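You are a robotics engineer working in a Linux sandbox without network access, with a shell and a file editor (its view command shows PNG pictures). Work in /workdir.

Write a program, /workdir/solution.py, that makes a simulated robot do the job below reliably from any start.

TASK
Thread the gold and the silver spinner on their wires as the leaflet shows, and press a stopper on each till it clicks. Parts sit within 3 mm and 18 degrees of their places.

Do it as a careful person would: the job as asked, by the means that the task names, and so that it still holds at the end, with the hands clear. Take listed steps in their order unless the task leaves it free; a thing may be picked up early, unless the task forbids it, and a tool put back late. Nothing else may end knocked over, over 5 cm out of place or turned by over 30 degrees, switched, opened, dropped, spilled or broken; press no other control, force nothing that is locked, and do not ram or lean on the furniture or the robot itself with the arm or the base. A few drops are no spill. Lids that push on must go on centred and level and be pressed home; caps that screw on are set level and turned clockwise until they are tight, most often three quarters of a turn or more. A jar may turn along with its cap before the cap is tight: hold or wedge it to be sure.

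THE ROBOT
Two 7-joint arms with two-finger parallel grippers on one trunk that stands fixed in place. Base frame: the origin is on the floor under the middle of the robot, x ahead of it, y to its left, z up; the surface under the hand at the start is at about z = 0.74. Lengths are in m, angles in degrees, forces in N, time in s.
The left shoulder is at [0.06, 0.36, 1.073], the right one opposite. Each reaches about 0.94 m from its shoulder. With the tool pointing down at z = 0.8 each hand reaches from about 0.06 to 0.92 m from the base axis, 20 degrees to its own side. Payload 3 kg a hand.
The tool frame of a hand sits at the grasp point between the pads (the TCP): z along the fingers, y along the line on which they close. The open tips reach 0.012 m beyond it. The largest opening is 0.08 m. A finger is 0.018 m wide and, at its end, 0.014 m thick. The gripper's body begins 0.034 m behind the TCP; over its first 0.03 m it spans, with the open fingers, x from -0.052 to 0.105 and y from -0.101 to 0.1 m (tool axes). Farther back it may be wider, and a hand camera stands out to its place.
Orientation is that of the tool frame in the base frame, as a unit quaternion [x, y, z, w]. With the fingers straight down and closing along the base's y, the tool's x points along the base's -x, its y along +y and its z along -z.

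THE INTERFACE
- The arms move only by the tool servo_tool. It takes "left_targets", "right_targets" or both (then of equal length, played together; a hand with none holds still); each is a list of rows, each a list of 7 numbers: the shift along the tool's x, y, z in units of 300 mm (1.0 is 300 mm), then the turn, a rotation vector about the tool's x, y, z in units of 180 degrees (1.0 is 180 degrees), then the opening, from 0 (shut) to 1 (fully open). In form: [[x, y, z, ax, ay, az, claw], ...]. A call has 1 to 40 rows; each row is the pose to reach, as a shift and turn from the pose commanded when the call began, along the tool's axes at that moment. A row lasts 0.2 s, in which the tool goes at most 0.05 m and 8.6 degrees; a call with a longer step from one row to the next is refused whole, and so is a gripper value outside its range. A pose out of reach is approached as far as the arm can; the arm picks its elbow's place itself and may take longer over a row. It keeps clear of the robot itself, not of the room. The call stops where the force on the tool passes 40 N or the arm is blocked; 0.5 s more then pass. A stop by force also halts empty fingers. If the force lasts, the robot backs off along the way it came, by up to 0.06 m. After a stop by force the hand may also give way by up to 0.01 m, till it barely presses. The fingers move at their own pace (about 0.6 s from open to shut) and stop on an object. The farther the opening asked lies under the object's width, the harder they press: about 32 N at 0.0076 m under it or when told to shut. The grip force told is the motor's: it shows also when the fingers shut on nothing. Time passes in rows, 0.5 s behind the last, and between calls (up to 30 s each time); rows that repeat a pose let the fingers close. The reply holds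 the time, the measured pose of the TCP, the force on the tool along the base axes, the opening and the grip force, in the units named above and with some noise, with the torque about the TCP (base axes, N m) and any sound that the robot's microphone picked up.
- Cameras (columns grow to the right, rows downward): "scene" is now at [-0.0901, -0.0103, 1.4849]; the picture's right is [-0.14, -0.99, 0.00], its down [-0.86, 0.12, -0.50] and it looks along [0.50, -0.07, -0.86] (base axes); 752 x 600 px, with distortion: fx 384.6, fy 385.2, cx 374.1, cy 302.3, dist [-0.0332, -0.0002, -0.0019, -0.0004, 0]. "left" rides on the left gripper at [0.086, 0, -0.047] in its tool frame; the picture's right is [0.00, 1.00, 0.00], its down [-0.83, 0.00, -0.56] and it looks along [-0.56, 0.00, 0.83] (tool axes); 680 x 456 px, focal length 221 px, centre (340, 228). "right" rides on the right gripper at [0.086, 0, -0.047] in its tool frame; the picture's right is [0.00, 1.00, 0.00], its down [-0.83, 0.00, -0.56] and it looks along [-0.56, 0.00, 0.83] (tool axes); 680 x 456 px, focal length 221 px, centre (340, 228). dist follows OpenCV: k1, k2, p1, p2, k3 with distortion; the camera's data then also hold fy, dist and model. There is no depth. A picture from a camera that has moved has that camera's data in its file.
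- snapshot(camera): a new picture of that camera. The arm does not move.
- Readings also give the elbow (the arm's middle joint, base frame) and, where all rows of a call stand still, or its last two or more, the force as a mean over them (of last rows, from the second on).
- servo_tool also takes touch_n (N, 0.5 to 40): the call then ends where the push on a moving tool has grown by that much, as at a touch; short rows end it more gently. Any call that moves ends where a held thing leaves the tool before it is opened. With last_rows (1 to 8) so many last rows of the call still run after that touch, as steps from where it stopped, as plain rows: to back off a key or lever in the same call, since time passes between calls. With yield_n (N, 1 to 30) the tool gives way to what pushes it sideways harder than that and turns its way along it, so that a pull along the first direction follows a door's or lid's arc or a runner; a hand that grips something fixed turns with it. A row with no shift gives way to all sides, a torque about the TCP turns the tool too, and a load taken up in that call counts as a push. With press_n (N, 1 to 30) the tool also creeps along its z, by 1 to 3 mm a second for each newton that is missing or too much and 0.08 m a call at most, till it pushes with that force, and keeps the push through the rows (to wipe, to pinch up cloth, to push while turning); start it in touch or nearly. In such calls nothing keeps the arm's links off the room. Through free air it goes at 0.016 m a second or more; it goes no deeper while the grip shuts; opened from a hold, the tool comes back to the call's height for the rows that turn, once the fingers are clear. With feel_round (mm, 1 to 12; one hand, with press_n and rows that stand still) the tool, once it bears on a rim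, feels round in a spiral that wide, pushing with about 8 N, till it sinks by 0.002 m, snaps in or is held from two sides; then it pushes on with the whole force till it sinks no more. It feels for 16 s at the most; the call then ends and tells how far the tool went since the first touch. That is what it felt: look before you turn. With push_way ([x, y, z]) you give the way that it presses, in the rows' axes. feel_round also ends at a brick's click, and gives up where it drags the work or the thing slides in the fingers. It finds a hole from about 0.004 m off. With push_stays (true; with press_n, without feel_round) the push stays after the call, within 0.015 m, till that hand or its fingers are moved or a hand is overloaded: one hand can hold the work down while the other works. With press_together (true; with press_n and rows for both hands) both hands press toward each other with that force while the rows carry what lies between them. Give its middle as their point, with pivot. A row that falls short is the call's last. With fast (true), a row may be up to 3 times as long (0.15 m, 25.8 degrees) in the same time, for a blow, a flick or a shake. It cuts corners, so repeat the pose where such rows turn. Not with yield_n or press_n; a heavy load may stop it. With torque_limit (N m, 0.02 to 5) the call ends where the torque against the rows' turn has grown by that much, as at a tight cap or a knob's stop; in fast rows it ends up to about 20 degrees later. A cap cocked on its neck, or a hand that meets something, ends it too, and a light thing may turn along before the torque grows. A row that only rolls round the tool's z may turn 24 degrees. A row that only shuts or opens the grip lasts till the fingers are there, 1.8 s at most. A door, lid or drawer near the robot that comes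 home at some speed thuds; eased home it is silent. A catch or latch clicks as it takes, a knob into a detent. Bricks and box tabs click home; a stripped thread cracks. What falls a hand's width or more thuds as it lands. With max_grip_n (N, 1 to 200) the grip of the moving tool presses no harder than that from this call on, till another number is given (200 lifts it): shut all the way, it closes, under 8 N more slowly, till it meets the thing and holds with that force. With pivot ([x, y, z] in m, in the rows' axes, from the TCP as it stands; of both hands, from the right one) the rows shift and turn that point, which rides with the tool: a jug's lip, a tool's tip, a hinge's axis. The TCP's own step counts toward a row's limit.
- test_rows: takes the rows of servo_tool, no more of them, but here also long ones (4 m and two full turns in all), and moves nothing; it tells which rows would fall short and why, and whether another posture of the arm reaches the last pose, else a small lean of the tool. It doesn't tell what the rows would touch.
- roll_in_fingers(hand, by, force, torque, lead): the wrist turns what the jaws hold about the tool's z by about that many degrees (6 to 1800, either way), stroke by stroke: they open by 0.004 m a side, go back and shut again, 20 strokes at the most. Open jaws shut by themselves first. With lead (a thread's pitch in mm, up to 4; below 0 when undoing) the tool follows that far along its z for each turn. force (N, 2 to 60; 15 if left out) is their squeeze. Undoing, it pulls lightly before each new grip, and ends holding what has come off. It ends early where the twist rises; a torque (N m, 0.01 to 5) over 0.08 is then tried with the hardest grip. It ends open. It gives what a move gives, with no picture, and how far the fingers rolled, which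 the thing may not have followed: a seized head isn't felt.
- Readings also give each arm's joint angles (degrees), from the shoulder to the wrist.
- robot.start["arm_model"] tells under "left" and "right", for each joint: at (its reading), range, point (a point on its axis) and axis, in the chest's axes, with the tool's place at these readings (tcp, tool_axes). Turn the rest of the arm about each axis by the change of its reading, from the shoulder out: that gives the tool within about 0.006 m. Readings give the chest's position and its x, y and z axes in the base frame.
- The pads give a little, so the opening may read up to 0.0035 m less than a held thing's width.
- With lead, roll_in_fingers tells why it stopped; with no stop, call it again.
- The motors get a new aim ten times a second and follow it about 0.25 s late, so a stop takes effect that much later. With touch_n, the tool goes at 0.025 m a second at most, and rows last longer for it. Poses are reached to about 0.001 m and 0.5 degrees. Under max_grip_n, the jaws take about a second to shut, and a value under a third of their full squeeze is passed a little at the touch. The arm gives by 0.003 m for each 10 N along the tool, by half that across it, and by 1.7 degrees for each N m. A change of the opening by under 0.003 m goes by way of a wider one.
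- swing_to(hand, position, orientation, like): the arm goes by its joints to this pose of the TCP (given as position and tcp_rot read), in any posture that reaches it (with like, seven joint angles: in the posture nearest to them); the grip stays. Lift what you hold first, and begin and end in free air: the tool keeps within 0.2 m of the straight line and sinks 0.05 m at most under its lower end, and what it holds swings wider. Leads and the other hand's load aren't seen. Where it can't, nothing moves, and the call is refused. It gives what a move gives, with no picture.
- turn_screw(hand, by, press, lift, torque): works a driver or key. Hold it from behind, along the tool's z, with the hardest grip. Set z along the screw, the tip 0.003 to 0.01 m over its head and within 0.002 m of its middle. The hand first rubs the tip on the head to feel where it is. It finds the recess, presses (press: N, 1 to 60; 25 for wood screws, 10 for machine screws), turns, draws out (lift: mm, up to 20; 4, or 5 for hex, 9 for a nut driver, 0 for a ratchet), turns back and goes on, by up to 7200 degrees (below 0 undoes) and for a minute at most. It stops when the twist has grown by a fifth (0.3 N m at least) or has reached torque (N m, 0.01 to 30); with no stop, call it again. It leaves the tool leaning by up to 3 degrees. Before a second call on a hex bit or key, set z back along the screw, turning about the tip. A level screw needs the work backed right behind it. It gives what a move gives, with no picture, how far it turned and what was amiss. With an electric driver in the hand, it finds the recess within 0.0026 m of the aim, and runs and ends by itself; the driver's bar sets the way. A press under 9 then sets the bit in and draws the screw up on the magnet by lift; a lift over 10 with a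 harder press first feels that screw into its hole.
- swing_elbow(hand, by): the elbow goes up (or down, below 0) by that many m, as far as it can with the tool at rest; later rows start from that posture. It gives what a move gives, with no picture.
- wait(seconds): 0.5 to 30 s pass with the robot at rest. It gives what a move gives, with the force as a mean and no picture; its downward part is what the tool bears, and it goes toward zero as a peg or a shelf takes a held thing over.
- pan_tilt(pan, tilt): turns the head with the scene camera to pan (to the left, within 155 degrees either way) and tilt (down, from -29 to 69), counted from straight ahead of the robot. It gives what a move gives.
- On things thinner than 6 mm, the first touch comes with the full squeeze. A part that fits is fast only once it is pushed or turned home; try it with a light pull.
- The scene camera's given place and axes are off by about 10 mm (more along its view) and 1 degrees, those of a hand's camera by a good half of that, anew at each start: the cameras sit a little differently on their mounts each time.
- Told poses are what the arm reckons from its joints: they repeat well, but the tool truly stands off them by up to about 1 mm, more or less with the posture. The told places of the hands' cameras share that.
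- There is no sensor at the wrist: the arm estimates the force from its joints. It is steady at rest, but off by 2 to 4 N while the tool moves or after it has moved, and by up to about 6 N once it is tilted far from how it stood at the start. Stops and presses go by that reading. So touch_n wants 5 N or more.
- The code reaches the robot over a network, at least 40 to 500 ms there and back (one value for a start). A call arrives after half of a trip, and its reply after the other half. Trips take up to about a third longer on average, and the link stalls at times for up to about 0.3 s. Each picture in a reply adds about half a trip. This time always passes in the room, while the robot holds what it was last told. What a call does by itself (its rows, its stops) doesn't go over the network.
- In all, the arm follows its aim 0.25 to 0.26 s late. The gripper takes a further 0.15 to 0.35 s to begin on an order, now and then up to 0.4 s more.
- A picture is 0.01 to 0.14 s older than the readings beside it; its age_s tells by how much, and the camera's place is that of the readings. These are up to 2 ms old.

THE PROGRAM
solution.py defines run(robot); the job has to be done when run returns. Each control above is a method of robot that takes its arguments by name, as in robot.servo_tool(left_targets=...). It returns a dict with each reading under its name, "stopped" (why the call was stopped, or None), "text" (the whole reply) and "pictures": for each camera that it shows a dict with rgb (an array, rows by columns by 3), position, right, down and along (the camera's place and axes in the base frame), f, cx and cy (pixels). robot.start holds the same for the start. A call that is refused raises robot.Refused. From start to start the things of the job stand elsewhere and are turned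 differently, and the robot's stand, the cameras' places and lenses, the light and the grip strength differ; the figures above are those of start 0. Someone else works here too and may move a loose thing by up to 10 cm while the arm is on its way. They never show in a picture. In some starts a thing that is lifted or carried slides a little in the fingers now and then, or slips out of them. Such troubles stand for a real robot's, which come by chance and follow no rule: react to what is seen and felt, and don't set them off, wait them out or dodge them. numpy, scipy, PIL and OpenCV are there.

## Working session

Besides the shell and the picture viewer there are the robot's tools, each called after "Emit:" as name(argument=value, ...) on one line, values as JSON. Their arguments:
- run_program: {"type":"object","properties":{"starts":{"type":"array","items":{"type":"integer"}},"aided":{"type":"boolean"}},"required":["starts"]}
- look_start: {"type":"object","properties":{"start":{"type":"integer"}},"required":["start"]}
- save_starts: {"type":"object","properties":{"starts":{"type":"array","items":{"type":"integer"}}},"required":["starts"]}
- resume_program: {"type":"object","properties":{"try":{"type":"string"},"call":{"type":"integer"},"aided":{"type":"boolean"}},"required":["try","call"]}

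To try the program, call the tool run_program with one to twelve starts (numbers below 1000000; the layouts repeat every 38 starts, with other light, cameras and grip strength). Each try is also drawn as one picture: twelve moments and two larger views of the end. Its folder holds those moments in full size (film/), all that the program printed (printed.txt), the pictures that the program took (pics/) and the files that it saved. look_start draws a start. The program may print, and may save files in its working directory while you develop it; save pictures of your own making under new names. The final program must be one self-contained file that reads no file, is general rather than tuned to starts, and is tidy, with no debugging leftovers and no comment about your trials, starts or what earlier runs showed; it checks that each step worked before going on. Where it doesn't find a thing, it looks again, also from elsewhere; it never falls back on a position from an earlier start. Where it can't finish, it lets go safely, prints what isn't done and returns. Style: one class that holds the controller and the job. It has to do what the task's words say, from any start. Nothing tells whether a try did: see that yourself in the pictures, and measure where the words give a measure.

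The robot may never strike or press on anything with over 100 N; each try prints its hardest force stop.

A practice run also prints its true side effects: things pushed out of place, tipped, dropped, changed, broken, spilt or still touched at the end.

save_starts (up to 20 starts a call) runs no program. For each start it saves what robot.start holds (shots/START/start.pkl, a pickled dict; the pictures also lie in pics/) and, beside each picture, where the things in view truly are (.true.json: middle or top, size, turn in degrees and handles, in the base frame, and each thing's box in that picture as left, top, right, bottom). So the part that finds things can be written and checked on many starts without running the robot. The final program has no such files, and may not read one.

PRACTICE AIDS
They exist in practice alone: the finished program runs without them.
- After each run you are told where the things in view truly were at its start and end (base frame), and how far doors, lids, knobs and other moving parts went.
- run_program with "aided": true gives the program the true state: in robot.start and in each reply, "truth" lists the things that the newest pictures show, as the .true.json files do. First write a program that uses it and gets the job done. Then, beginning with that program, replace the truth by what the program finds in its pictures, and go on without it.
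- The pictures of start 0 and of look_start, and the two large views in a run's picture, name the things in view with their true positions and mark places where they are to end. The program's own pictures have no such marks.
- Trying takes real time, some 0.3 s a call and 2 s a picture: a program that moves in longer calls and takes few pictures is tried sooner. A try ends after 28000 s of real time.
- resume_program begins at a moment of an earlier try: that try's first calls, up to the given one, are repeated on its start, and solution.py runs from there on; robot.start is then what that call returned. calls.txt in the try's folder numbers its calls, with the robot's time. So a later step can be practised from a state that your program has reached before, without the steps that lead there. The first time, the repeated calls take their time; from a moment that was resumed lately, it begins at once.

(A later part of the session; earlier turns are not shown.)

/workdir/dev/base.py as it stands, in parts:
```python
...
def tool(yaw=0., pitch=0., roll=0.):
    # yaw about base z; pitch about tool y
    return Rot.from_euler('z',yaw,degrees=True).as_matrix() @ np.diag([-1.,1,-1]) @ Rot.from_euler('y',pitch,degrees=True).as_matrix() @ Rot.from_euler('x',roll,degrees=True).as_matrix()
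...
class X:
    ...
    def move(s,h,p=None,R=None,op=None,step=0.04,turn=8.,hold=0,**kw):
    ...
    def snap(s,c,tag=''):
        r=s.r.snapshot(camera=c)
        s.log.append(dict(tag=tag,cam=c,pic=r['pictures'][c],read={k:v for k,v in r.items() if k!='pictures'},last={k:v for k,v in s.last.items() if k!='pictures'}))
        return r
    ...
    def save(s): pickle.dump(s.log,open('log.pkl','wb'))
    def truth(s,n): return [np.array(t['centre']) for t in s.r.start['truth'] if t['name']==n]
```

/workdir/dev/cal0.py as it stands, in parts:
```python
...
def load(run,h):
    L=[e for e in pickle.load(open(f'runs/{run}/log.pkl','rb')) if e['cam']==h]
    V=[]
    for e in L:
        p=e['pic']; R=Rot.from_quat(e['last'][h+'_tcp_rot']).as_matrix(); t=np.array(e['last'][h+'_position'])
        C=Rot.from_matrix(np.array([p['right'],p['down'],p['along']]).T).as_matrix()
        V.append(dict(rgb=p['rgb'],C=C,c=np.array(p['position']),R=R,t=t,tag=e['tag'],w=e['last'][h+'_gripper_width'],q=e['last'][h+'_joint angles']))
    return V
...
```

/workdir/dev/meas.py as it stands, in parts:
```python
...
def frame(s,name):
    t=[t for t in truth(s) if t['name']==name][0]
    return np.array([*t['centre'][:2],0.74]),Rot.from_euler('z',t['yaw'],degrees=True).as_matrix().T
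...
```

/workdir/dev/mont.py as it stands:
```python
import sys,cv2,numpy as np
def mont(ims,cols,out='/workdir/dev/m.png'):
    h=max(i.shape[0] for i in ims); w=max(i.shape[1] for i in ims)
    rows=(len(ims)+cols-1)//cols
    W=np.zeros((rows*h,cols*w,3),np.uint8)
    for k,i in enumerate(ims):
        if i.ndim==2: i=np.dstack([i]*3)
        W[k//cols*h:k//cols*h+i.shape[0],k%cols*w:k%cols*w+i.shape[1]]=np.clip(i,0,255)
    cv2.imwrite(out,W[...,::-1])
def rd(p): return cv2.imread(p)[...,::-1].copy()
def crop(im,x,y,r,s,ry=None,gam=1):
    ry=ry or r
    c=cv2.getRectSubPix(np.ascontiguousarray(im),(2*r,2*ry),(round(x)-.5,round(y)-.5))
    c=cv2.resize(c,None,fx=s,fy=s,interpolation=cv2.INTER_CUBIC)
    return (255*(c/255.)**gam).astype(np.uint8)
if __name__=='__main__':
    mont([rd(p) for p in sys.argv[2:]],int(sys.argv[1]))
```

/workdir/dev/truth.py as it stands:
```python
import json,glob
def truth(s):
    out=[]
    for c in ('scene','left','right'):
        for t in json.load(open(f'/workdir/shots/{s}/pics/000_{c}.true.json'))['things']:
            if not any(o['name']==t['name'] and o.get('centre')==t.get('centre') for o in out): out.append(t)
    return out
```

View /workdir/dev/m.png

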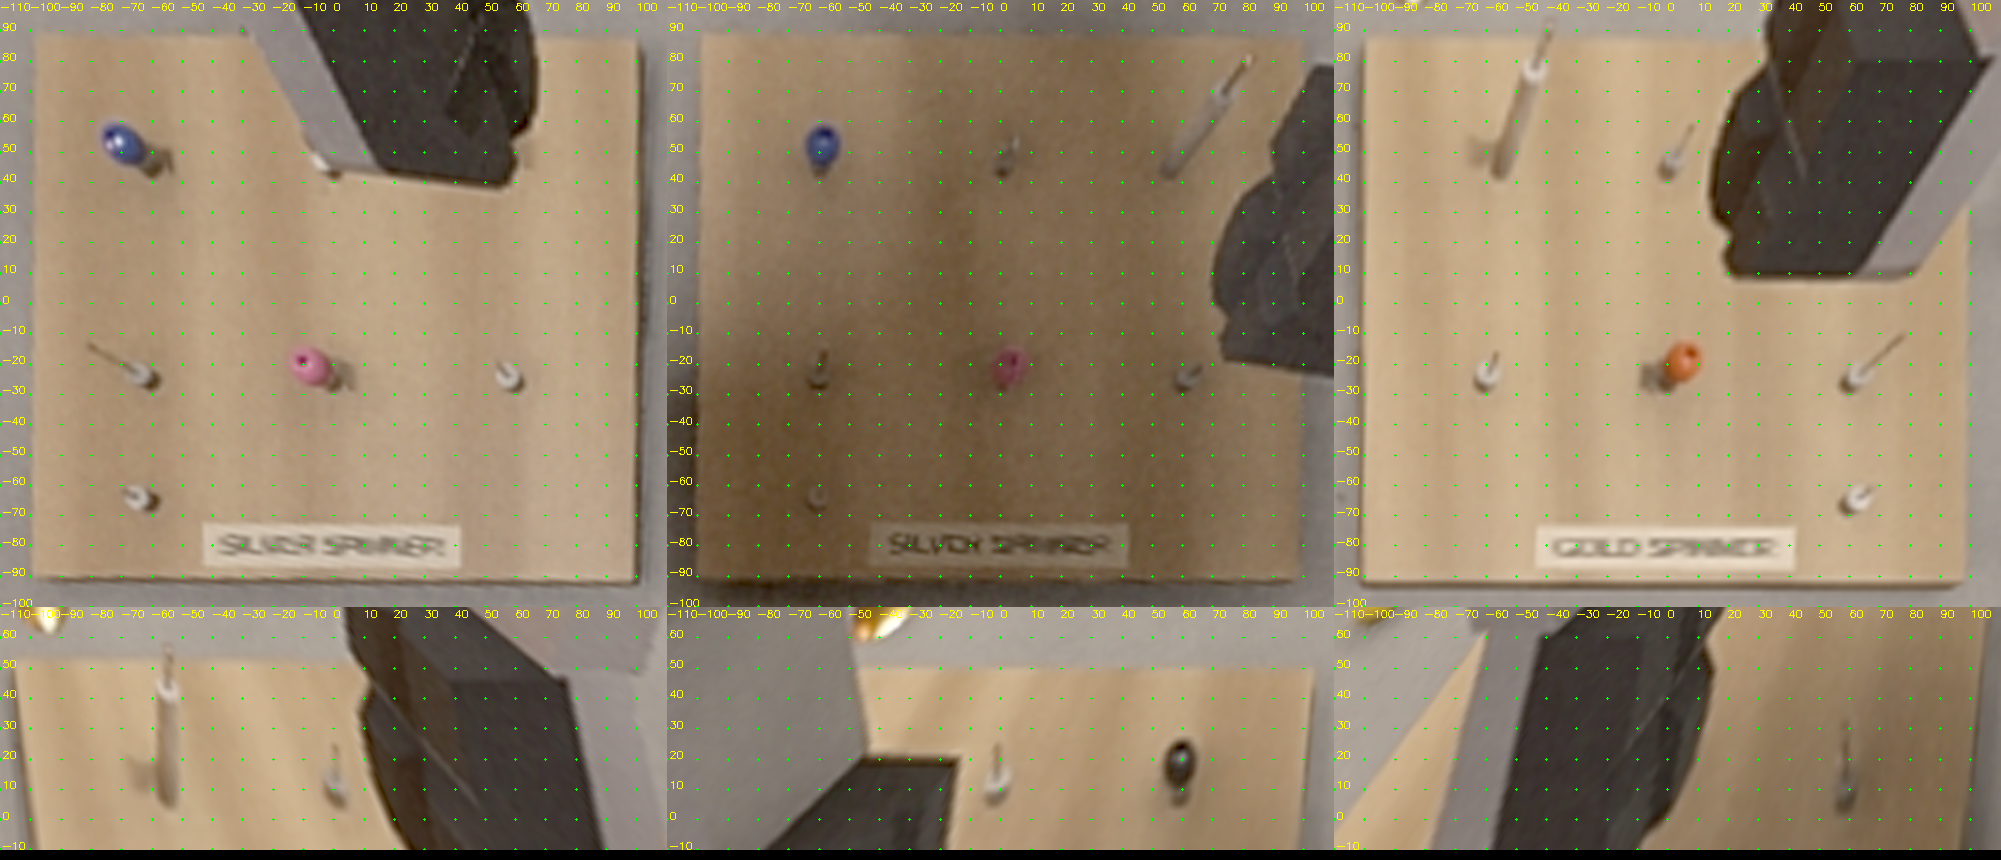

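```bash
cd /workdir; cat > dev/edge0.py <<'E'
from cal0 import *
def edges(rgb,sig=0.9):
    im=cv2.GaussianBlur(rgb.astype('f4'),(0,0),sig)
    gx,gy=cv2.Sobel(im,-1,1,0)/8,cv2.Sobel(im,-1,0,1)/8
    g=gx[::3,::3].reshape(-1,3); n=np.linalg.norm(g,axis=1); g=g[n<np.percentile(n,70)]
    w,U=np.linalg.eigh(g.T@g/len(g)); print(np.sqrt(w),U.T.ravel())
    W=(U/np.sqrt(w)).T.astype('f4')
    gx,gy=cv2.transform(gx,W),cv2.transform(gy,W)
    a=(gx*gx-gy*gy).sum(2); b=2*(gx*gy).sum(2)
    s=np.hypot(a,b)**.5; th=.5*np.arctan2(b,a); nx,ny=np.cos(th),np.sin(th)
    v,u=np.indices(s.shape,dtype='f4')
    p=cv2.remap(s,u+nx,v+ny,1); m=cv2.remap(s,u-nx,v-ny,1)
    return np.where((s>p)&(s>=m),s,0)
L=[]
for p,x,y in [('runs/004_start0/pics/015_right.png',240,250),('runs/004_start0/pics/022_right.png',400,150)]+[(sorted(__import__('glob').glob(f'runs/006_start{s}/pics/*{h}.png'))[k],340,170) for s,h,k in [(8,'right',5),(29,'right',5),(29,'left',3),(6,'right',5)]]:
    im=rd(p); e=edges(im); e=np.clip((e-3)*50,0,255).astype('u1')
    L+=[crop(im,x,y,125,2,gam=.7),crop(np.dstack([e]*3),x,y,125,2)]
mont(L,4)
E
python3 dev/edge0.py
```

```text
[0.19 0.2  0.54] [ 0.41 -0.82  0.41 -0.69  0.01  0.72 -0.59 -0.58 -0.56]
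[0.19 0.22 0.59] [ 0.35 -0.81  0.47 -0.72  0.08  0.69 -0.6  -0.58 -0.55]
[0.09 0.11 0.44] [ 0.41 -0.82  0.4  -0.7   0.    0.72 -0.59 -0.58 -0.57]
[0.11 0.14 0.55] [ 0.5  -0.8   0.34 -0.7  -0.14  0.7  -0.52 -0.58 -0.63]
[0.19 0.22 0.65] [ 0.44 -0.82  0.37 -0.68 -0.04  0.73 -0.59 -0.58 -0.57]
[0.13 0.16 0.6 ] [ 0.46 -0.81  0.36 -0.66 -0.03  0.75 -0.6  -0.58 -0.55]
```

View /workdir/dev/m.png

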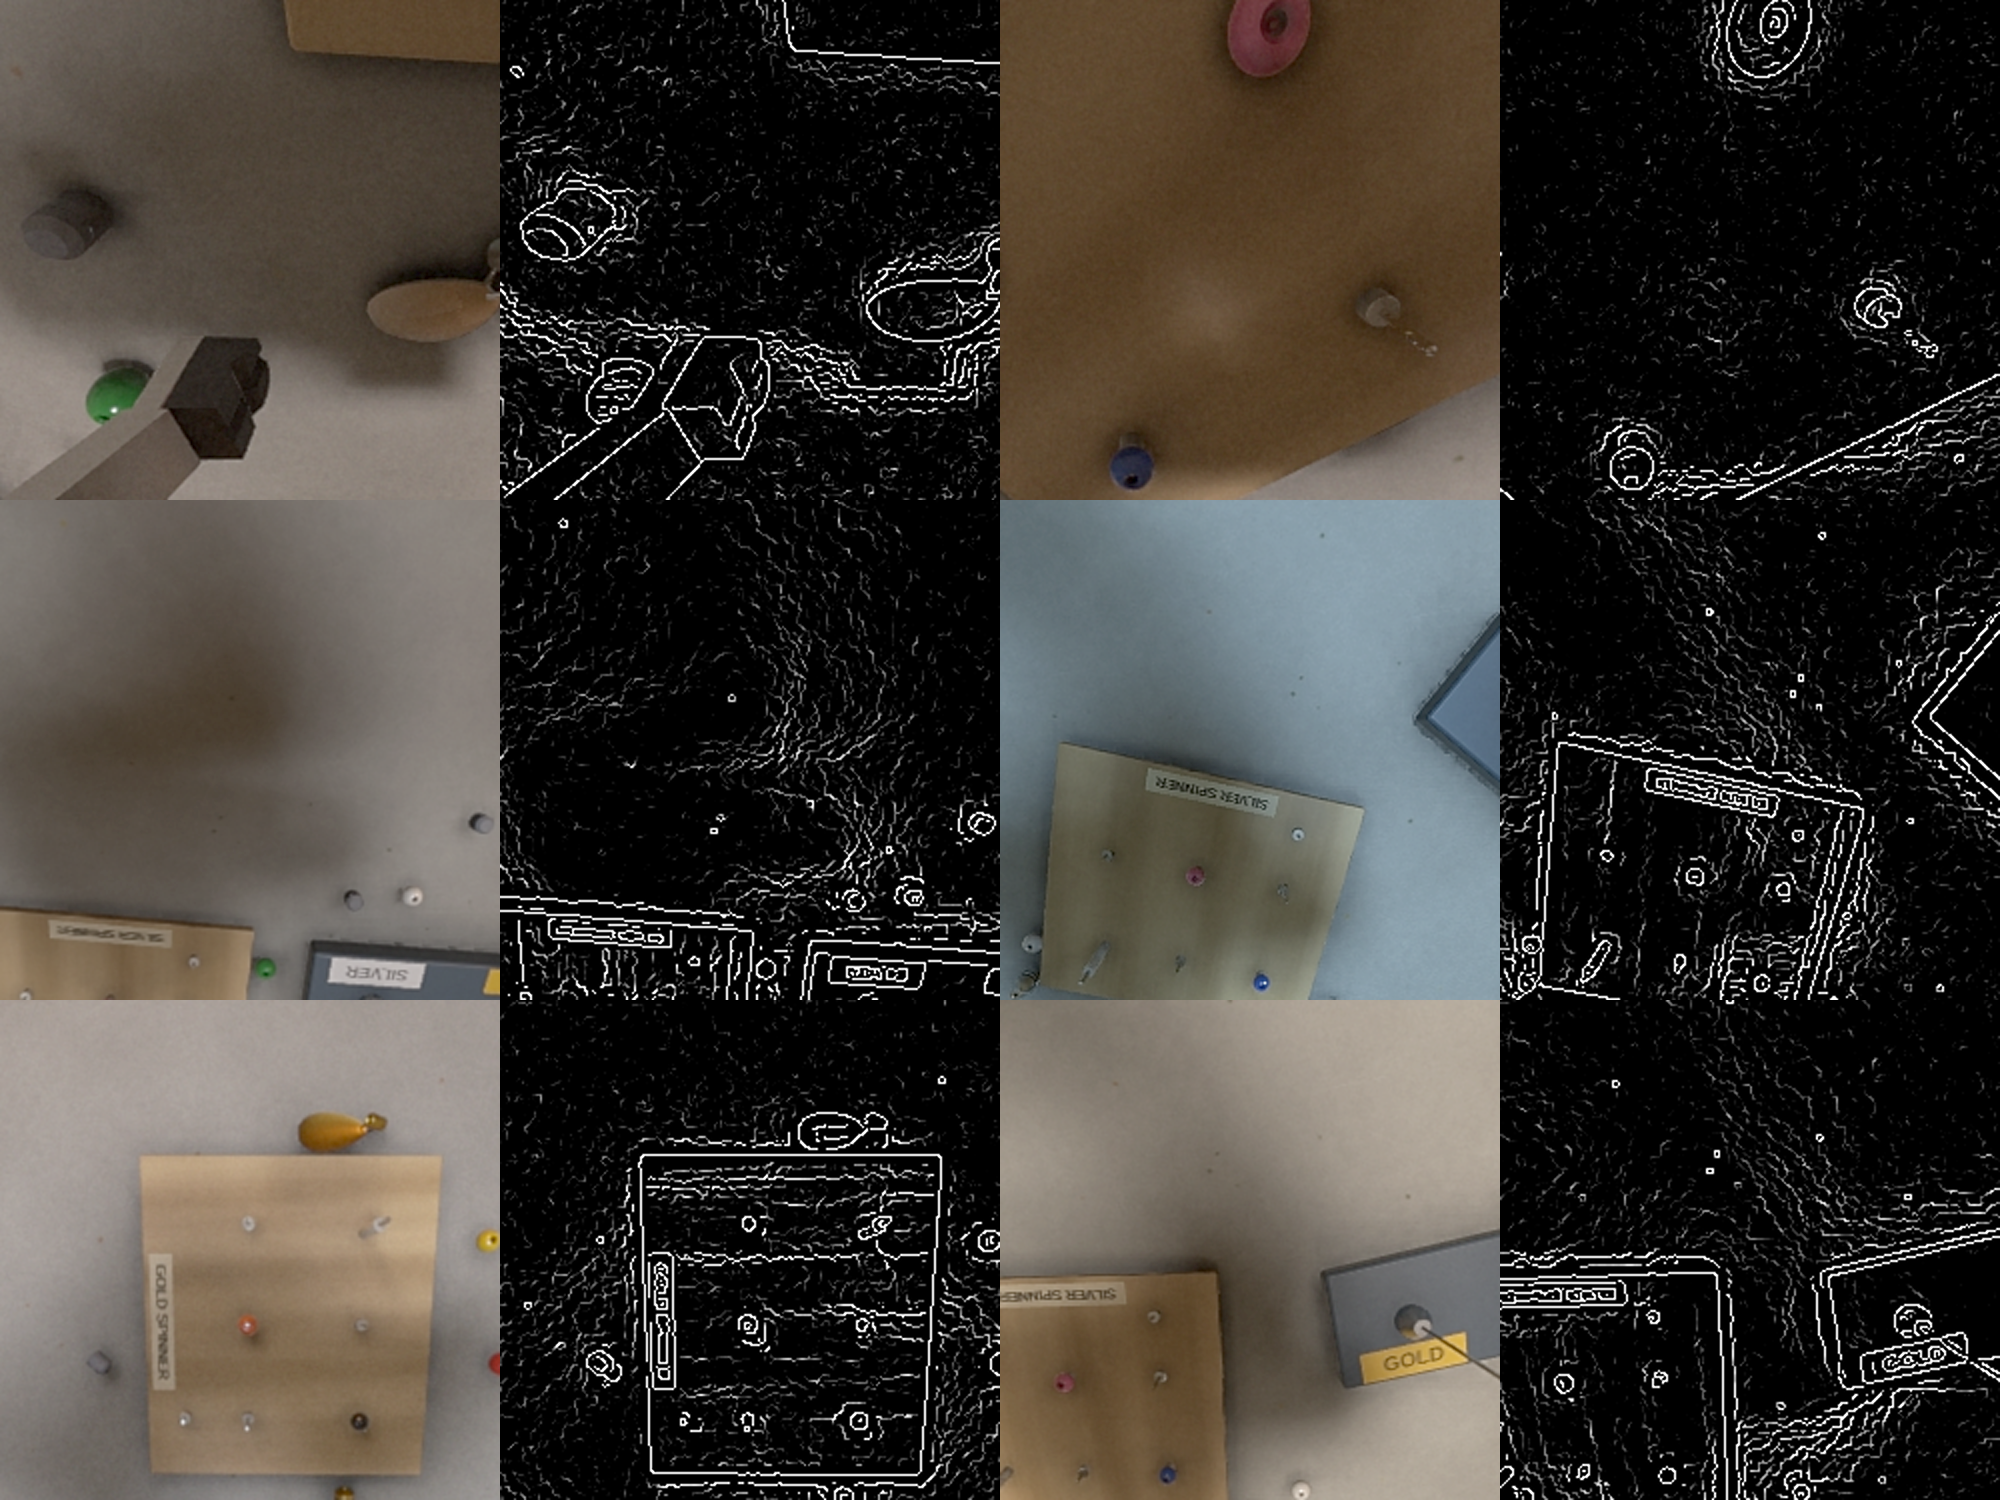

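```bash
cd /workdir; mkdir -p src; cat > src/10_head.py <<'E'
"""Threads the gold and the silver pike spinner on the jig's wires and caps them.

All lengths are in metres and all poses are 4 x 4 matrices in the base frame,
unless a name or a docstring says otherwise.
"""
import itertools
from types import SimpleNamespace as Record

import cv2
import numpy as np
from scipy import ndimage
from scipy.optimize import least_squares
from scipy.spatial.transform import Rotation

MM = 1e-3
DEG = np.pi / 180
X, Y, Z = np.eye(3)
TABLE = 0.74


# ---------------------------------------------------------------- geometry

def unit(vector):
    return vector / (np.linalg.norm(vector, axis=-1, keepdims=True) + 1e-12)


def rotation(vector):
    return Rotation.from_rotvec(vector).as_matrix()


def rotation_vector(matrix):
    return Rotation.from_matrix(matrix).as_rotvec()


def angle_between(a, b):
    return np.arccos(np.clip(np.sum(unit(a) * unit(b), axis=-1), -1, 1))


def pose(place=(0, 0, 0), turn=np.eye(3)):
    """One pose, or a batch of them if the place or the turn is a batch."""
    place, turn = np.asarray(place, float), np.asarray(turn, float)
    result = np.zeros(np.broadcast_shapes(place.shape[:-1], turn.shape[:-2]) + (4, 4))
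    result[..., :3, :3], result[..., :3, 3], result[..., 3, 3] = turn, place, 1
    return result


def place_of(frame):
    return frame[..., :3, 3]


def turn_of(frame):
    return frame[..., :3, :3]


def inverse(frame):
    return np.linalg.inv(frame)


def apply(frame, points):
    """Carries a point or rows of points out of a frame, or out of each of a batch."""
    points = np.asarray(points, float)
    if points.ndim == 1:
        return turn_of(frame) @ points + place_of(frame)
    return points @ np.swapaxes(turn_of(frame), -1, -2) + place_of(frame)[..., None, :]


def shifted(frame, shift):
    return pose(place_of(frame) + shift, turn_of(frame))


def grid(*axes):
    return np.stack(np.meshgrid(*axes, indexing="ij"), -1).reshape(-1, len(axes))


def spaced(low, high, step):
    return np.linspace(low, high, 1 + int(np.ceil(np.linalg.norm(np.subtract(high, low)) / step)))


E
cat > src/20_shapes.py <<'E'
# ---------------------------------------------------------------- shapes
# A shape is what a thing shows of itself as edges. Its makers take millimetres.
# A crease row: point, tangent, the normals of two faces, and the least cosine
# between one of these and the line of sight at which the crease is seen.
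# A flank row (the side of a turned part): centre, radius, normal (outward, up).

def line(start, end, count, face=Z, least=-1.0):
    start, end = np.array(start, float), np.array(end, float)
    return [[*(start + (end - start) * (k + 0.5) / count) * MM, *unit(end - start), *face, *face, least]
            for k in range(count)]


def frame_lines(corners, step):
    return [row for a, b in zip(corners, np.roll(corners, -1, axis=0))
            for row in line(a, b, max(2, round(np.linalg.norm(b - a) / step)))]


def rectangle(x, y, z, half_x, half_y, step):
    return frame_lines([(x + i * half_x, y + j * half_y, z) for i, j in ((-1, -1), (1, -1), (1, 1), (-1, 1))], step)


def ring(radius, z, slopes, count, least=0.1):
    """A circle round the z axis; slopes are the elevations of its two faces' normals in degrees."""
    rows = []
    for angle in (np.arange(count) + 0.5) * 2 * np.pi / count:
        out = np.cos(angle) * X + np.sin(angle) * Y
        first, second = (np.cos(s * DEG) * out + np.sin(s * DEG) * Z for s in slopes)
        rows.append([*(radius * out + z * Z) * MM, *np.cross(Z, out), *first, *second, least])
    return rows


def flank(profile, step, x=0.0):
    """The side of a turned part from its profile of (radius, z) pairs, bottom first."""
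    rows = []
    for low, high in itertools.pairwise(np.array(profile, float)):
        count = max(1, round(np.linalg.norm(high - low) / step))
        widening, rise = unit(high - low)
        for radius, z in low + np.outer((np.arange(count) + 0.5) / count, high - low):
            rows.append([x * MM, 0, z * MM, radius * MM, rise, -widening])
    return rows


def shape(creases=(), flanks=(), ball=0.0):
    return Record(creases=np.reshape(creases, (-1, 13)), flanks=np.reshape(flanks, (-1, 6)), ball=ball * MM)


def outline(form, poses, eye):
    """For a batch of poses: edge points, the normals of their planes of sight, and which are seen."""
    eye = np.einsum("bji,bj->bi", turn_of(poses), eye - place_of(poses))[:, None]
    rows = form.creases
    sight = unit(eye - rows[:, :3])
    points = [np.broadcast_to(rows[:, :3], sight.shape)]
    normals = [np.cross(rows[:, 3:6], sight)]
    seen = [np.maximum((sight * rows[:, 6:9]).sum(-1), (sight * rows[:, 9:12]).sum(-1)) > rows[:, 12]]
    if len(form.flanks):
        centre, (radius, outward, upward) = form.flanks[:, :3], form.flanks[:, 3:].T
        reach = eye - centre
        toward = unit(reach * [1, 1, 0])
        cosine = (radius - upward * reach[..., 2] / outward) / np.hypot(reach[..., 0], reach[..., 1])
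        sine = np.sqrt(np.clip(1 - cosine ** 2, 0, 1))
        for side in (-1, 1):
            out = np.clip(cosine, -1, 1)[..., None] * toward + side * sine[..., None] * np.cross(Z, toward)
            points.append(centre + radius[:, None] * out)
            normals.append(outward[:, None] * out + upward[:, None] * Z)
            seen.append(sine > 0.3)
    if form.ball:
        toward = unit(eye)
        first = unit(np.cross(toward, Z + 1e-3 * X))
        angles = np.arange(28)[:, None] * 2 * np.pi / 28
        sine = form.ball / np.linalg.norm(eye, axis=-1, keepdims=True)
        out = sine * toward + np.sqrt(np.abs(1 - sine ** 2)) * (np.cos(angles) * first
                                                               + np.sin(angles) * np.cross(toward, first))
        points.append(form.ball * out)
        normals.append(out)
        seen.append(np.abs(out[..., 2]) < 0.92)
    return (apply(poses, np.concatenate(points, 1)),
            np.concatenate(normals, 1) @ np.swapaxes(turn_of(poses), 1, 2), np.concatenate(seen, 1))


E
cat > src/30_vision.py <<'E'
# ---------------------------------------------------------------- fitting shapes to pictures
# A view: rgb, camera (pose; x right, y down, z along), f, centre, hidden (a mask) and edges.

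DIRECTIONS = 12


def project(view, points):
    """Pixels and depths of points."""
    local = (points - place_of(view.camera)) @ turn_of(view.camera)
    depth = np.maximum(local[..., 2], 1e-3)
    return view.centre + view.f * local[..., :2] / depth[..., None], depth


def pixel_index(view, pixels):
    """Row and column of pixels, and whether they show the scene."""
    rows, columns = view.hidden.shape
    row = np.clip(np.rint(pixels[..., 1]), 0, rows - 1).astype(int)
    column = np.clip(np.rint(pixels[..., 0]), 0, columns - 1).astype(int)
    return row, column, ~view.hidden[row, column]


def find_edges(rgb):
    """Sub-pixel edge points and, for each direction, a map of the nearest one."""
    smooth = cv2.GaussianBlur(rgb.astype(np.float32), (0, 0), 0.8)
    slopes = [cv2.Sobel(smooth, -1, *order) for order in ((1, 0), (0, 1))]
    sample = slopes[0][::3, ::3].reshape(-1, 3)
    size = np.linalg.norm(sample, axis=1)
    grain = max(np.sqrt(np.mean(size[size <= np.percentile(size, 70)] ** 2)), 2.0)
    opponents = np.float32([[0.58, 0.58, 0.58], [1.3, 0, -1.3], [0.75, -1.5, 0.75]]) / grain
    across, down = (cv2.transform(slope, opponents) for slope in slopes)
    a, b = (across ** 2 - down ** 2).sum(2), 2 * (across * down).sum(2)
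    strength, angle = np.sqrt(np.hypot(a, b)), np.arctan2(b, a) / 2
    row, column = np.indices(strength.shape, dtype=np.float32)
    cosine, sine = np.cos(angle), np.sin(angle)
    ahead, behind, far_ahead, far_behind = (
        cv2.remap(strength, column + step * cosine, row + step * sine, cv2.INTER_LINEAR) for step in (1, -1, 3, -3))
    crisp = strength - 1.3 * np.minimum(far_ahead, far_behind)
    peak = (strength > ahead) & (strength >= behind) & (crisp > 2.2)
    offset = 0.5 * (ahead - behind)[peak] / (2 * strength - ahead - behind)[peak]
    normal = np.stack([cosine[peak], sine[peak]], 1)
    number = np.zeros(strength.shape, np.int32)
    number[peak] = np.arange(peak.sum())
    nearest = np.zeros((DIRECTIONS, *strength.shape), np.min_scalar_type(peak.sum()))
    for k in range(DIRECTIONS):
        alike = peak & (np.abs(np.cos(angle - k * np.pi / DIRECTIONS)) > np.cos(21 * DEG))
        nearest[k] = number[tuple(ndimage.distance_transform_edt(~alike, return_distances=False, return_indices=True))]
    return Record(place=np.stack([column[peak], row[peak]], 1) + offset[:, None] * normal, normal=normal,
                  weight=crisp[peak] / (crisp[peak] + 3), nearest=nearest)


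def match(form, poses, view, width):
    """Pairs a shape's outline with a view's edges; width is the reach of a pairing in pixels."""
    if view.edges is None:
        view.edges = find_edges(view.rgb)
    points, normals, seen = outline(form, poses, place_of(view.camera))
    pixels, depth = project(view, points)
    row, column, shown = pixel_index(view, pixels)
    flat = normals @ view.camera[:3, :2]
    length = np.linalg.norm(flat, axis=-1) + 1e-9
    direction = np.rint(np.arctan2(flat[..., 1], flat[..., 0]) * DIRECTIONS / np.pi).astype(int) % DIRECTIONS
    edge = view.edges.nearest[direction, row, column]
    gap = view.edges.place[edge] - pixels
    miss = (gap * flat).sum(-1) / length
    aside = np.maximum((gap ** 2).sum(-1) - miss ** 2 - 0.5, 0)
    support = (seen & shown) * view.edges.weight[edge] * np.exp(-(miss ** 2 + 0.5 * aside) / (2 * width ** 2))
    return Record(points=points, pull=normals * (view.f / (depth * length))[..., None], miss=miss,
                  support=support, seen=seen, shown=seen & shown)


def score(form, poses, views, width=0.8):
    """The share of a shape's outline that the views bear out, for a batch of poses."""
    support, count = np.zeros(len(poses)), np.zeros(len(poses))
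    for view in views:
        for start in range(0, len(poses), 500):
            batch = slice(start, start + 500)
            pairs = match(form, poses[batch], view, width)
            support[batch] += pairs.support.sum(1)
            count[batch] += pairs.shown.sum(1) + 0.1 * pairs.seen.sum(1) / len(views)
    return support / np.maximum(count, 1)


def refine(form, poses, views, slack, widths, anchors=None):
    """Draws a batch of poses onto the edges.

    slack holds the standard deviations of a pose about its anchor: three shifts and three turns.
    """
    anchors = poses if anchors is None else anchors
    stiffness = 1 / np.maximum(slack, 1e-6) ** 2
    for width in widths:
        drift = np.hstack([place_of(poses) - place_of(anchors),
                           rotation_vector(turn_of(poses) @ np.swapaxes(turn_of(anchors), -1, -2))])
        system, force = np.diag(stiffness) + np.zeros((len(poses), 6, 6)), -stiffness * drift
        for view in views:
            pairs = match(form, poses, view, width)
            slope = np.concatenate([pairs.pull, np.cross(pairs.points - place_of(poses)[:, None], pairs.pull)], -1)
            weighted = np.swapaxes(slope * (pairs.support / width ** 2)[..., None], 1, 2)
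            system = system + weighted @ slope
            force = force + (weighted @ pairs.miss[..., None])[..., 0]
        step = np.linalg.solve(system, force[..., None])[..., 0]
        poses = pose(place_of(poses) + step[:, :3], rotation(step[:, 3:]) @ turn_of(poses))
    return poses


def fit(form, guesses, views, slack, reach=3.0, keep=60):
    """The pose that explains the edges best, and its score; reach is how many pixels a guess may be off."""
    guesses = anchors = np.reshape(guesses, (-1, 4, 4))
    for width in np.geomspace(reach, 0.8, 4):
        if len(guesses) > keep:
            best = np.argsort(-score(form, guesses, views, width))[:keep]
            guesses, anchors = guesses[best], anchors[best]
        guesses = refine(form, guesses, views, slack, [width] * 3, anchors)
        keep = max(keep // 2, 4)
    scores = score(form, guesses, views)
    return guesses[scores.argmax()], scores.max()


E
cat > dev/lib.py <<'E'
import sys,glob,pickle,time,os
sys.path.insert(0,'/workdir/dev')
from mont import *
from truth import truth
for f in sorted(glob.glob('/workdir/src/[0-8]*.py')): exec(compile(open(f).read(),f,'exec'))
np.set_printoptions(precision=2,suppress=True,linewidth=200)
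def draw(view,items,centre=None,r=40,s=5,gam=.65,ry=None):
    ry=ry or r
    if centre is None: centre=place_of(items[0][1])
    c=np.rint(np.clip(project(view,centre)[0],-500,1500))
    im=np.ascontiguousarray(crop(view.rgb,c[0],c[1],r,s,ry,gam=gam))
    for (form,P),col in zip(items,[(0,255,0),(0,200,255),(255,255,0)]*9):
        m=match(form,P[None],view,.8); px=project(view,m.points[0])[0]
        for q,sh,su in zip(px,m.shown[0],m.support[0]):
            if sh: cv2.circle(im,tuple(np.rint(((q-c+[r,ry]+.5)*s-.5)*16).astype(int).tolist()),20,col if su>.3 else (255,0,0),-1,cv2.LINE_AA,4)
    return im
def label(im,t):
    im=np.ascontiguousarray(im)
    for k,l in enumerate(str(t).split('\n')): cv2.putText(im,l,(3,13+14*k),0,.42,(255,255,0),1,cv2.LINE_AA)
    return im
E
cat > dev/pad0.py <<'E'
from lib import *
import cal0
D=pickle.load(open('dev/cal0.pkl','rb'))
def mk(rgb,cam):
    h=np.ones((456,680),bool); h[3:-3,3:-3]=0
    return Record(rgb=rgb,camera=cam,f=220.8,centre=np.array([339.5,227.5]),hidden=h,edges=None)
def pads(w,q):
    hx,back,tip,rear,back2,rear2=q; rows=[]
    for s in (-1,1):
        y=lambda d:s*(w/2+d)
        rows+=line((hx,y(2),tip),(hx,y(7),tip),5)+line((hx,y(back),9),(hx,y(back),-4),8)+line((7,y(back2),rear),(-7,y(back2),rear),6)+line((-hx,y(2),rear2),(-hx,y(7),rear2),5)
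    return shape(rows)
S=[]
for (s,h),(x,P,M) in D.items():
    V=cal0.load(f'006_start{s}',h)
    for k in (0,2,4,11,12): S.append((s,h,V[k]['w']*1e3,mk(V[k]['rgb'],pose(P,M))))
q=np.array([8.8,9,12,-5.5,9,-5.5])
for it in range(4):
    R=[];T={}
    for s,h,w,v in S:
        P,sc=fit(pads(w,q),pose(),[v],[.01]*3+[0,0,0],reach=4); m=match(pads(w,q),P[None],v,1.5)
        r=[]
        for j in range(6):
            dq=q.copy(); dq[j]+=1; r.append(((pads(w,dq).creases[:,:3]-pads(w,q).creases[:,:3])*m.pull[0]).sum(1))
        m0=m.miss[0]+m.pull[0]@place_of(P)
        R.append(np.c_[np.array(r).T,m0]*m.support[0][:,None]**.5); T.setdefault((s,h),[]).append([*place_of(P)*1e3,sc])
    R=np.vstack(R); free=[1,2,4,5]
    d=np.linalg.lstsq(R[:,free],R[:,6],rcond=None)[0]; q[free]+=d; q[3]=q[5]; print(q)
for k,v in T.items(): print(k,np.array(v).ravel())
mont([draw(S[k][3],[(pads(S[k][2],q),pose())],r=170,ry=45,s=5) for k in (0,8,39)],1)
E
time python3 dev/pad0.py
```

```text
[ 8.8   9.35 12.14 -5.34  8.35 -5.34]
[ 8.8   9.37 12.27 -5.34  8.44 -5.34]
[ 8.8   9.36 12.41 -5.34  8.44 -5.34]
[ 8.8   9.36 12.5  -5.34  8.45 -5.34]
(0, 'right') [0.99 0.47 0.17 0.66 1.07 0.45 0.13 0.66 1.01 0.48 0.16 0.67 0.86 0.51 0.35 0.66 0.31 0.52 0.6  0.61]
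(0, 'left') [-0.97  0.56 -1.45  0.65 -1.01  0.53 -1.37  0.66 -0.92  0.56 -1.38  0.64 -1.22  0.52 -1.17  0.62 -1.77  0.58 -0.84  0.61]
(6, 'right') [-0.46  0.06 -0.05  0.66 -0.39  0.02 -0.06  0.66 -0.48  0.06 -0.05  0.64 -0.33  0.1   0.03  0.71 -0.8   0.13  0.3   0.72]
(6, 'left') [ 0.84 -0.55 -0.13  0.67  0.79 -0.58 -0.13  0.67  0.8  -0.56 -0.17  0.66  0.99 -0.58 -0.16  0.65  0.27 -0.64  0.21  0.66]
(8, 'right') [ 0.77 -0.59 -0.21  0.67  0.9  -0.64 -0.29  0.67  0.78 -0.6  -0.22  0.7   0.41 -0.6  -0.01  0.66  0.05 -0.59  0.18  0.63]
(8, 'left') [-0.14  0.96 -0.35  0.66 -0.21  0.91 -0.36  0.66 -0.13  0.95 -0.36  0.65 -0.47  0.88 -0.15  0.69 -0.61  0.88 -0.02  0.62]
(29, 'right') [-0.78  0.38  1.38  0.69 -0.65  0.35  1.33  0.71 -0.75  0.37  1.37  0.68 -1.16  0.4   1.49  0.61 -1.6   0.4   1.58  0.63]
(29, 'left') [ 0.14 -0.67 -0.18  0.67 -0.   -0.77 -0.15  0.67  0.1  -0.68 -0.19  0.73 -0.1  -0.73 -0.01  0.64 -0.53 -0.83  0.22  0.62]
real	0m15.796s
user	0m14.893s
sys	0m0.844s
```

View /workdir/dev/m.png

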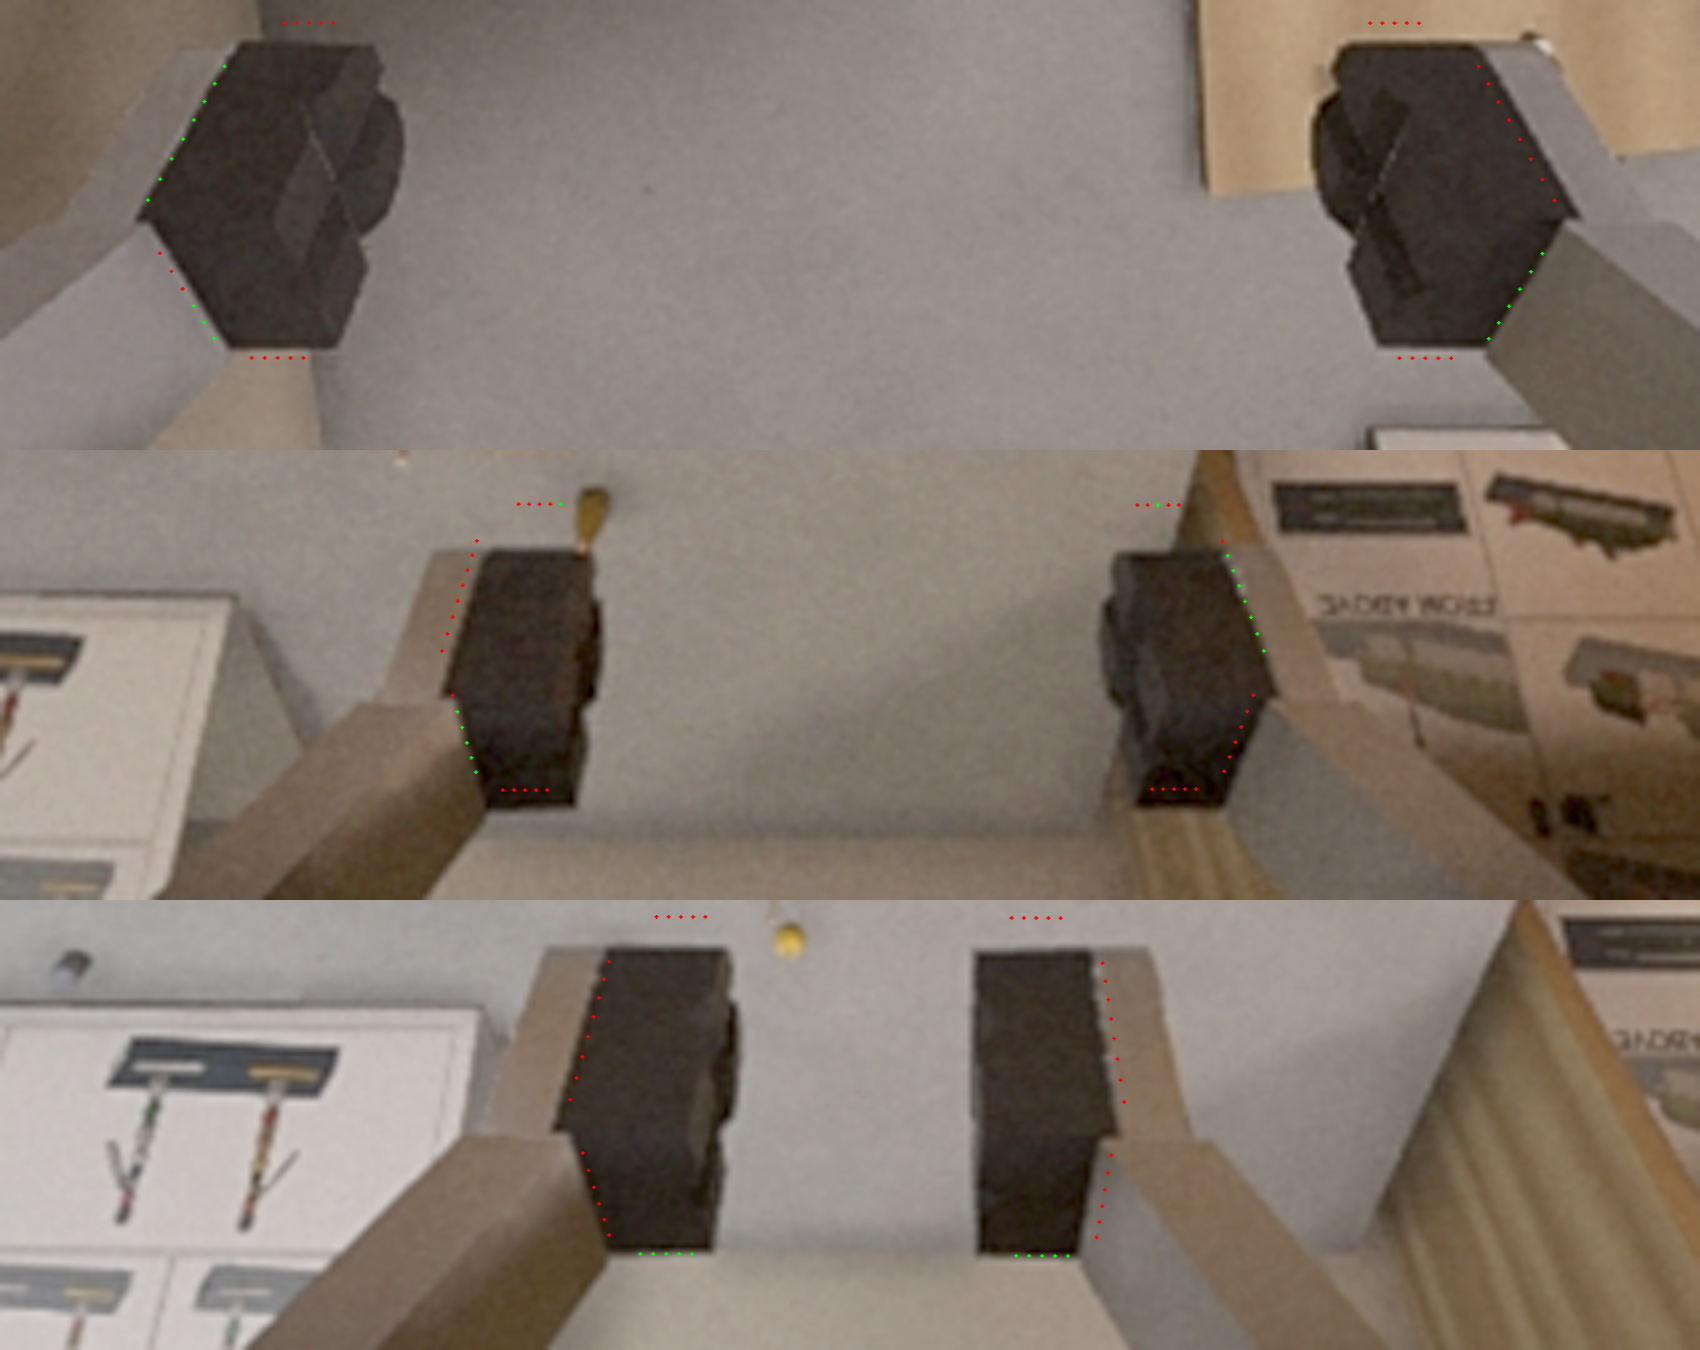

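```bash
cd /workdir; sed -i 's/q=np.array(\[8.8,9,12,-5.5,9,-5.5\])/q=np.array([8.8,9,9.3,-5.8,8.5,-5.8])/; s/(hx,y(back),9),/(hx,y(back),7.5),/' dev/pad0.py; python3 dev/pad0.py; cat dev/base.py - > solution.py <<'E'
def run(robot):
    sys.stdout=open('out.txt','w')
    x=X(robot)
    J=x.truth('spinner jig')[0]
    try:
        x.move('left',[0.45,0.35,1.05],tool(0,0))
        for h,s in (('right',-1),('left',1)):
            x.move(h,[J[0],J[1],0.95],tool(0,0))
            for yaw,pitch in [(-45,0),(0,0),(0,30),(0,-20),(45,0),(90,0),(90,30),(90,-20),(135,0),(180,0),(180,30),(225,0),(110,0)]:
                x.move(h,[J[0],J[1],0.91],tool(-s*yaw,pitch),turn=8.4); x.snap(h,'jig')
            x.move(h,[0.5,s*0.3,1.0],tool(0,0),op=0.05)
    finally:
        x.save(); sys.stdout.flush()
E
```

```text
[ 8.8   9.35  9.7  -5.34  8.05 -5.34]
[ 8.8   9.38  9.68 -5.34  8.42 -5.34]
[ 8.8   9.37  9.68 -5.34  8.44 -5.34]
[ 8.8   9.37  9.68 -5.34  8.44 -5.34]
(0, 'right') [0.96 0.48 0.16 0.83 1.03 0.44 0.12 0.83 0.96 0.48 0.16 0.83 0.77 0.5  0.34 0.82 0.31 0.53 0.6  0.8 ]
(0, 'left') [-1.02  0.55 -1.46  0.81 -1.07  0.53 -1.4   0.82 -1.01  0.56 -1.42  0.79 -1.33  0.52 -1.19  0.76 -1.95  0.57 -0.81  0.77]
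(6, 'right') [-0.43  0.06 -0.04  0.83 -0.38  0.03 -0.06  0.83 -0.44  0.06 -0.04  0.8  -0.48  0.11  0.03  0.85 -0.93  0.12  0.31  0.81]
(6, 'left') [ 0.88 -0.54 -0.13  0.84  0.81 -0.58 -0.12  0.84  0.84 -0.55 -0.15  0.82  0.97 -0.58 -0.15  0.82  0.4  -0.62  0.19  0.83]
(8, 'right') [ 0.77 -0.6  -0.22  0.85  0.87 -0.64 -0.29  0.85  0.77 -0.61 -0.23  0.84  0.41 -0.6  -0.01  0.82  0.05 -0.6   0.2   0.8 ]
(8, 'left') [-0.1   0.95 -0.34  0.84 -0.15  0.9  -0.34  0.82 -0.1   0.95 -0.35  0.83 -0.48  0.87 -0.14  0.76 -0.61  0.88 -0.    0.75]
(29, 'right') [-0.75  0.37  1.41  0.86 -0.63  0.33  1.34  0.85 -0.72  0.36  1.4   0.85 -0.98  0.4   1.55  0.77 -1.17  0.41  1.57  0.75]
(29, 'left') [ 0.14 -0.67 -0.18  0.83  0.03 -0.77 -0.14  0.82  0.08 -0.69 -0.19  0.81 -0.12 -0.73 -0.03  0.81 -0.53 -0.82  0.23  0.8 ]
```

Emit:
run_program(starts=[22,34], aided=true)

```text
start 22: the program ran to its end; ended at 63 s after 57 calls; force stops 0; side effects: none; picture: runs/007_start22/film.png
truly, at the start (base frame, m): spinner jig middle [0.651, -0.026, 0.811], turned 17.0 degrees; red bead middle [0.625, 0.288, 0.756], turned -77.0 degrees; brass spinner body middle [0.81, 0.213, 0.753], turned -13.0 degrees; yellow bead middle [0.768, 0.254, 0.755], turned 159.0 degrees; black bead middle [0.733, 0.137, 0.76], turned 90.0 degrees; gold spinner blade middle [0.782, 0.149, 0.748], turned -133.0 degrees; orange bead middle [0.663, 0.197, 0.76], turned 90.0 degrees; green bead middle [0.794, -0.117, 0.747], turned 162.0 degrees; nickel spinner body middle [0.758, -0.124, 0.753], turned 42.0 degrees; white bead middle [0.565, -0.122, 0.746], turned 43.0 degrees; blue bead middle [0.74, -0.222, 0.76], turned -81.0 degrees; silver spinner blade middle [0.681, -0.412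, 0.747], turned -24.0 degrees; pink bead middle [0.68, -0.292, 0.76], turned -81.0 degrees; wire stopper middle [0.763, 0.322, 0.746], turned 124.0 degrees; wire stopper middle [0.584, -0.373, 0.746], turned 144.0 degrees; silver spinner board middle [0.704, -0.288, 0.769], turned -81.0 degrees
truly, at the end (base frame, m): spinner jig middle [0.651, -0.026, 0.811], turned 17.0 degrees; brass spinner body middle [0.81, 0.213, 0.753], turned -13.0 degrees; yellow bead middle [0.768, 0.254, 0.755], turned 159.0 degrees; gold spinner blade middle [0.782, 0.149, 0.748], turned -133.0 degrees; orange bead middle [0.663, 0.197, 0.76], turned 90.0 degrees; green bead middle [0.794, -0.117, 0.747], turned 162.0 degrees; nickel spinner body middle [0.758, -0.124, 0.753], turned 42.0 degrees; white bead middle [0.565, -0.122, 0.746], turned 43.0 degrees; blue bead middle [0.74, -0.222, 0.76], turned -81.0 degrees; silver spinner blade middle [0.681, -0.412, 0.747], turned -24.0 degrees; pink bead middle [0.68, -0.292, 0.76], turned -81.0 degrees; wire stopper middle [0.763, 0.322, 0.746], turned 124.0 degrees; wire stopper middle [0.584, -0.373, 0.746], turned 144.0 degrees; silver spinner board middle [0.704, -0.288, 0.769], turned -81.0 degrees; gold spinner board middle [0.688, 0.197, 0.769], turned -90.0 degrees

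start 34: the program ran to its end; ended at 72 s after 57 calls; force stops 0; side effects: none; picture: runs/007_start34/film.png
truly, at the start (base frame, m): spinner jig middle [0.584, 0.011, 0.811], turned -168.0 degrees; red bead middle [0.556, 0.102, 0.747], turned -20.0 degrees; brass spinner body middle [0.598, 0.295, 0.762], turned 67.0 degrees; yellow bead middle [0.805, 0.045, 0.746], turned 3.0 degrees; black bead middle [0.726, 0.166, 0.76], turned 91.0 degrees; gold spinner blade middle [0.74, 0.401, 0.744], turned 15.0 degrees; orange bead middle [0.655, 0.226, 0.76], turned 91.0 degrees; green bead middle [0.787, -0.281, 0.747], turned -114.0 degrees; nickel spinner body middle [0.83, -0.224, 0.753], turned -126.0 degrees; white bead middle [0.56, -0.271, 0.746], turned -51.0 degrees; blue bead middle [0.733, -0.183, 0.76], turned -90.0 degrees; silver spinner blade middle [0.648, -0.129, 0.748], turned -77.0 degrees; pink bead middle [0.663, -0.243, 0.76], turned -90.0 degrees; wire stopper middle [0.77, 0.117, 0.746], turned -27.0 degrees; wire stopper middle [0.8, -0.228, 0.746], turned 10.0 degrees; silver spinner board middle [0.688, -0.243, 0.769], turned -90.0 degrees
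truly, at the end (base frame, m): spinner jig middle [0.584, 0.011, 0.811], turned -168.0 degrees; red bead middle [0.556, 0.102, 0.747], turned -20.0 degrees; brass spinner body middle [0.598, 0.295, 0.762], turned 67.0 degrees; yellow bead middle [0.805, 0.045, 0.746], turned 3.0 degrees; black bead middle [0.726, 0.166, 0.76], turned 91.0 degrees; gold spinner blade middle [0.74, 0.401, 0.744], turned 15.0 degrees; orange bead middle [0.655, 0.226, 0.76], turned 91.0 degrees; green bead middle [0.787, -0.281, 0.747], turned -114.0 degrees; nickel spinner body middle [0.83, -0.224, 0.753], turned -126.0 degrees; white bead middle [0.56, -0.271, 0.746], turned -51.0 degrees; blue bead middle [0.733, -0.183, 0.76], turned -90.0 degrees; silver spinner blade middle [0.648, -0.129, 0.748], turned -77.0 degrees; pink bead middle [0.663, -0.243, 0.76], turned -90.0 degrees; wire stopper middle [0.77, 0.117, 0.746], turned -27.0 degrees; wire stopper middle [0.8, -0.228, 0.746], turned 10.0 degrees; gold spinner board middle [0.68, 0.226, 0.769], turned -89.0 degrees
```

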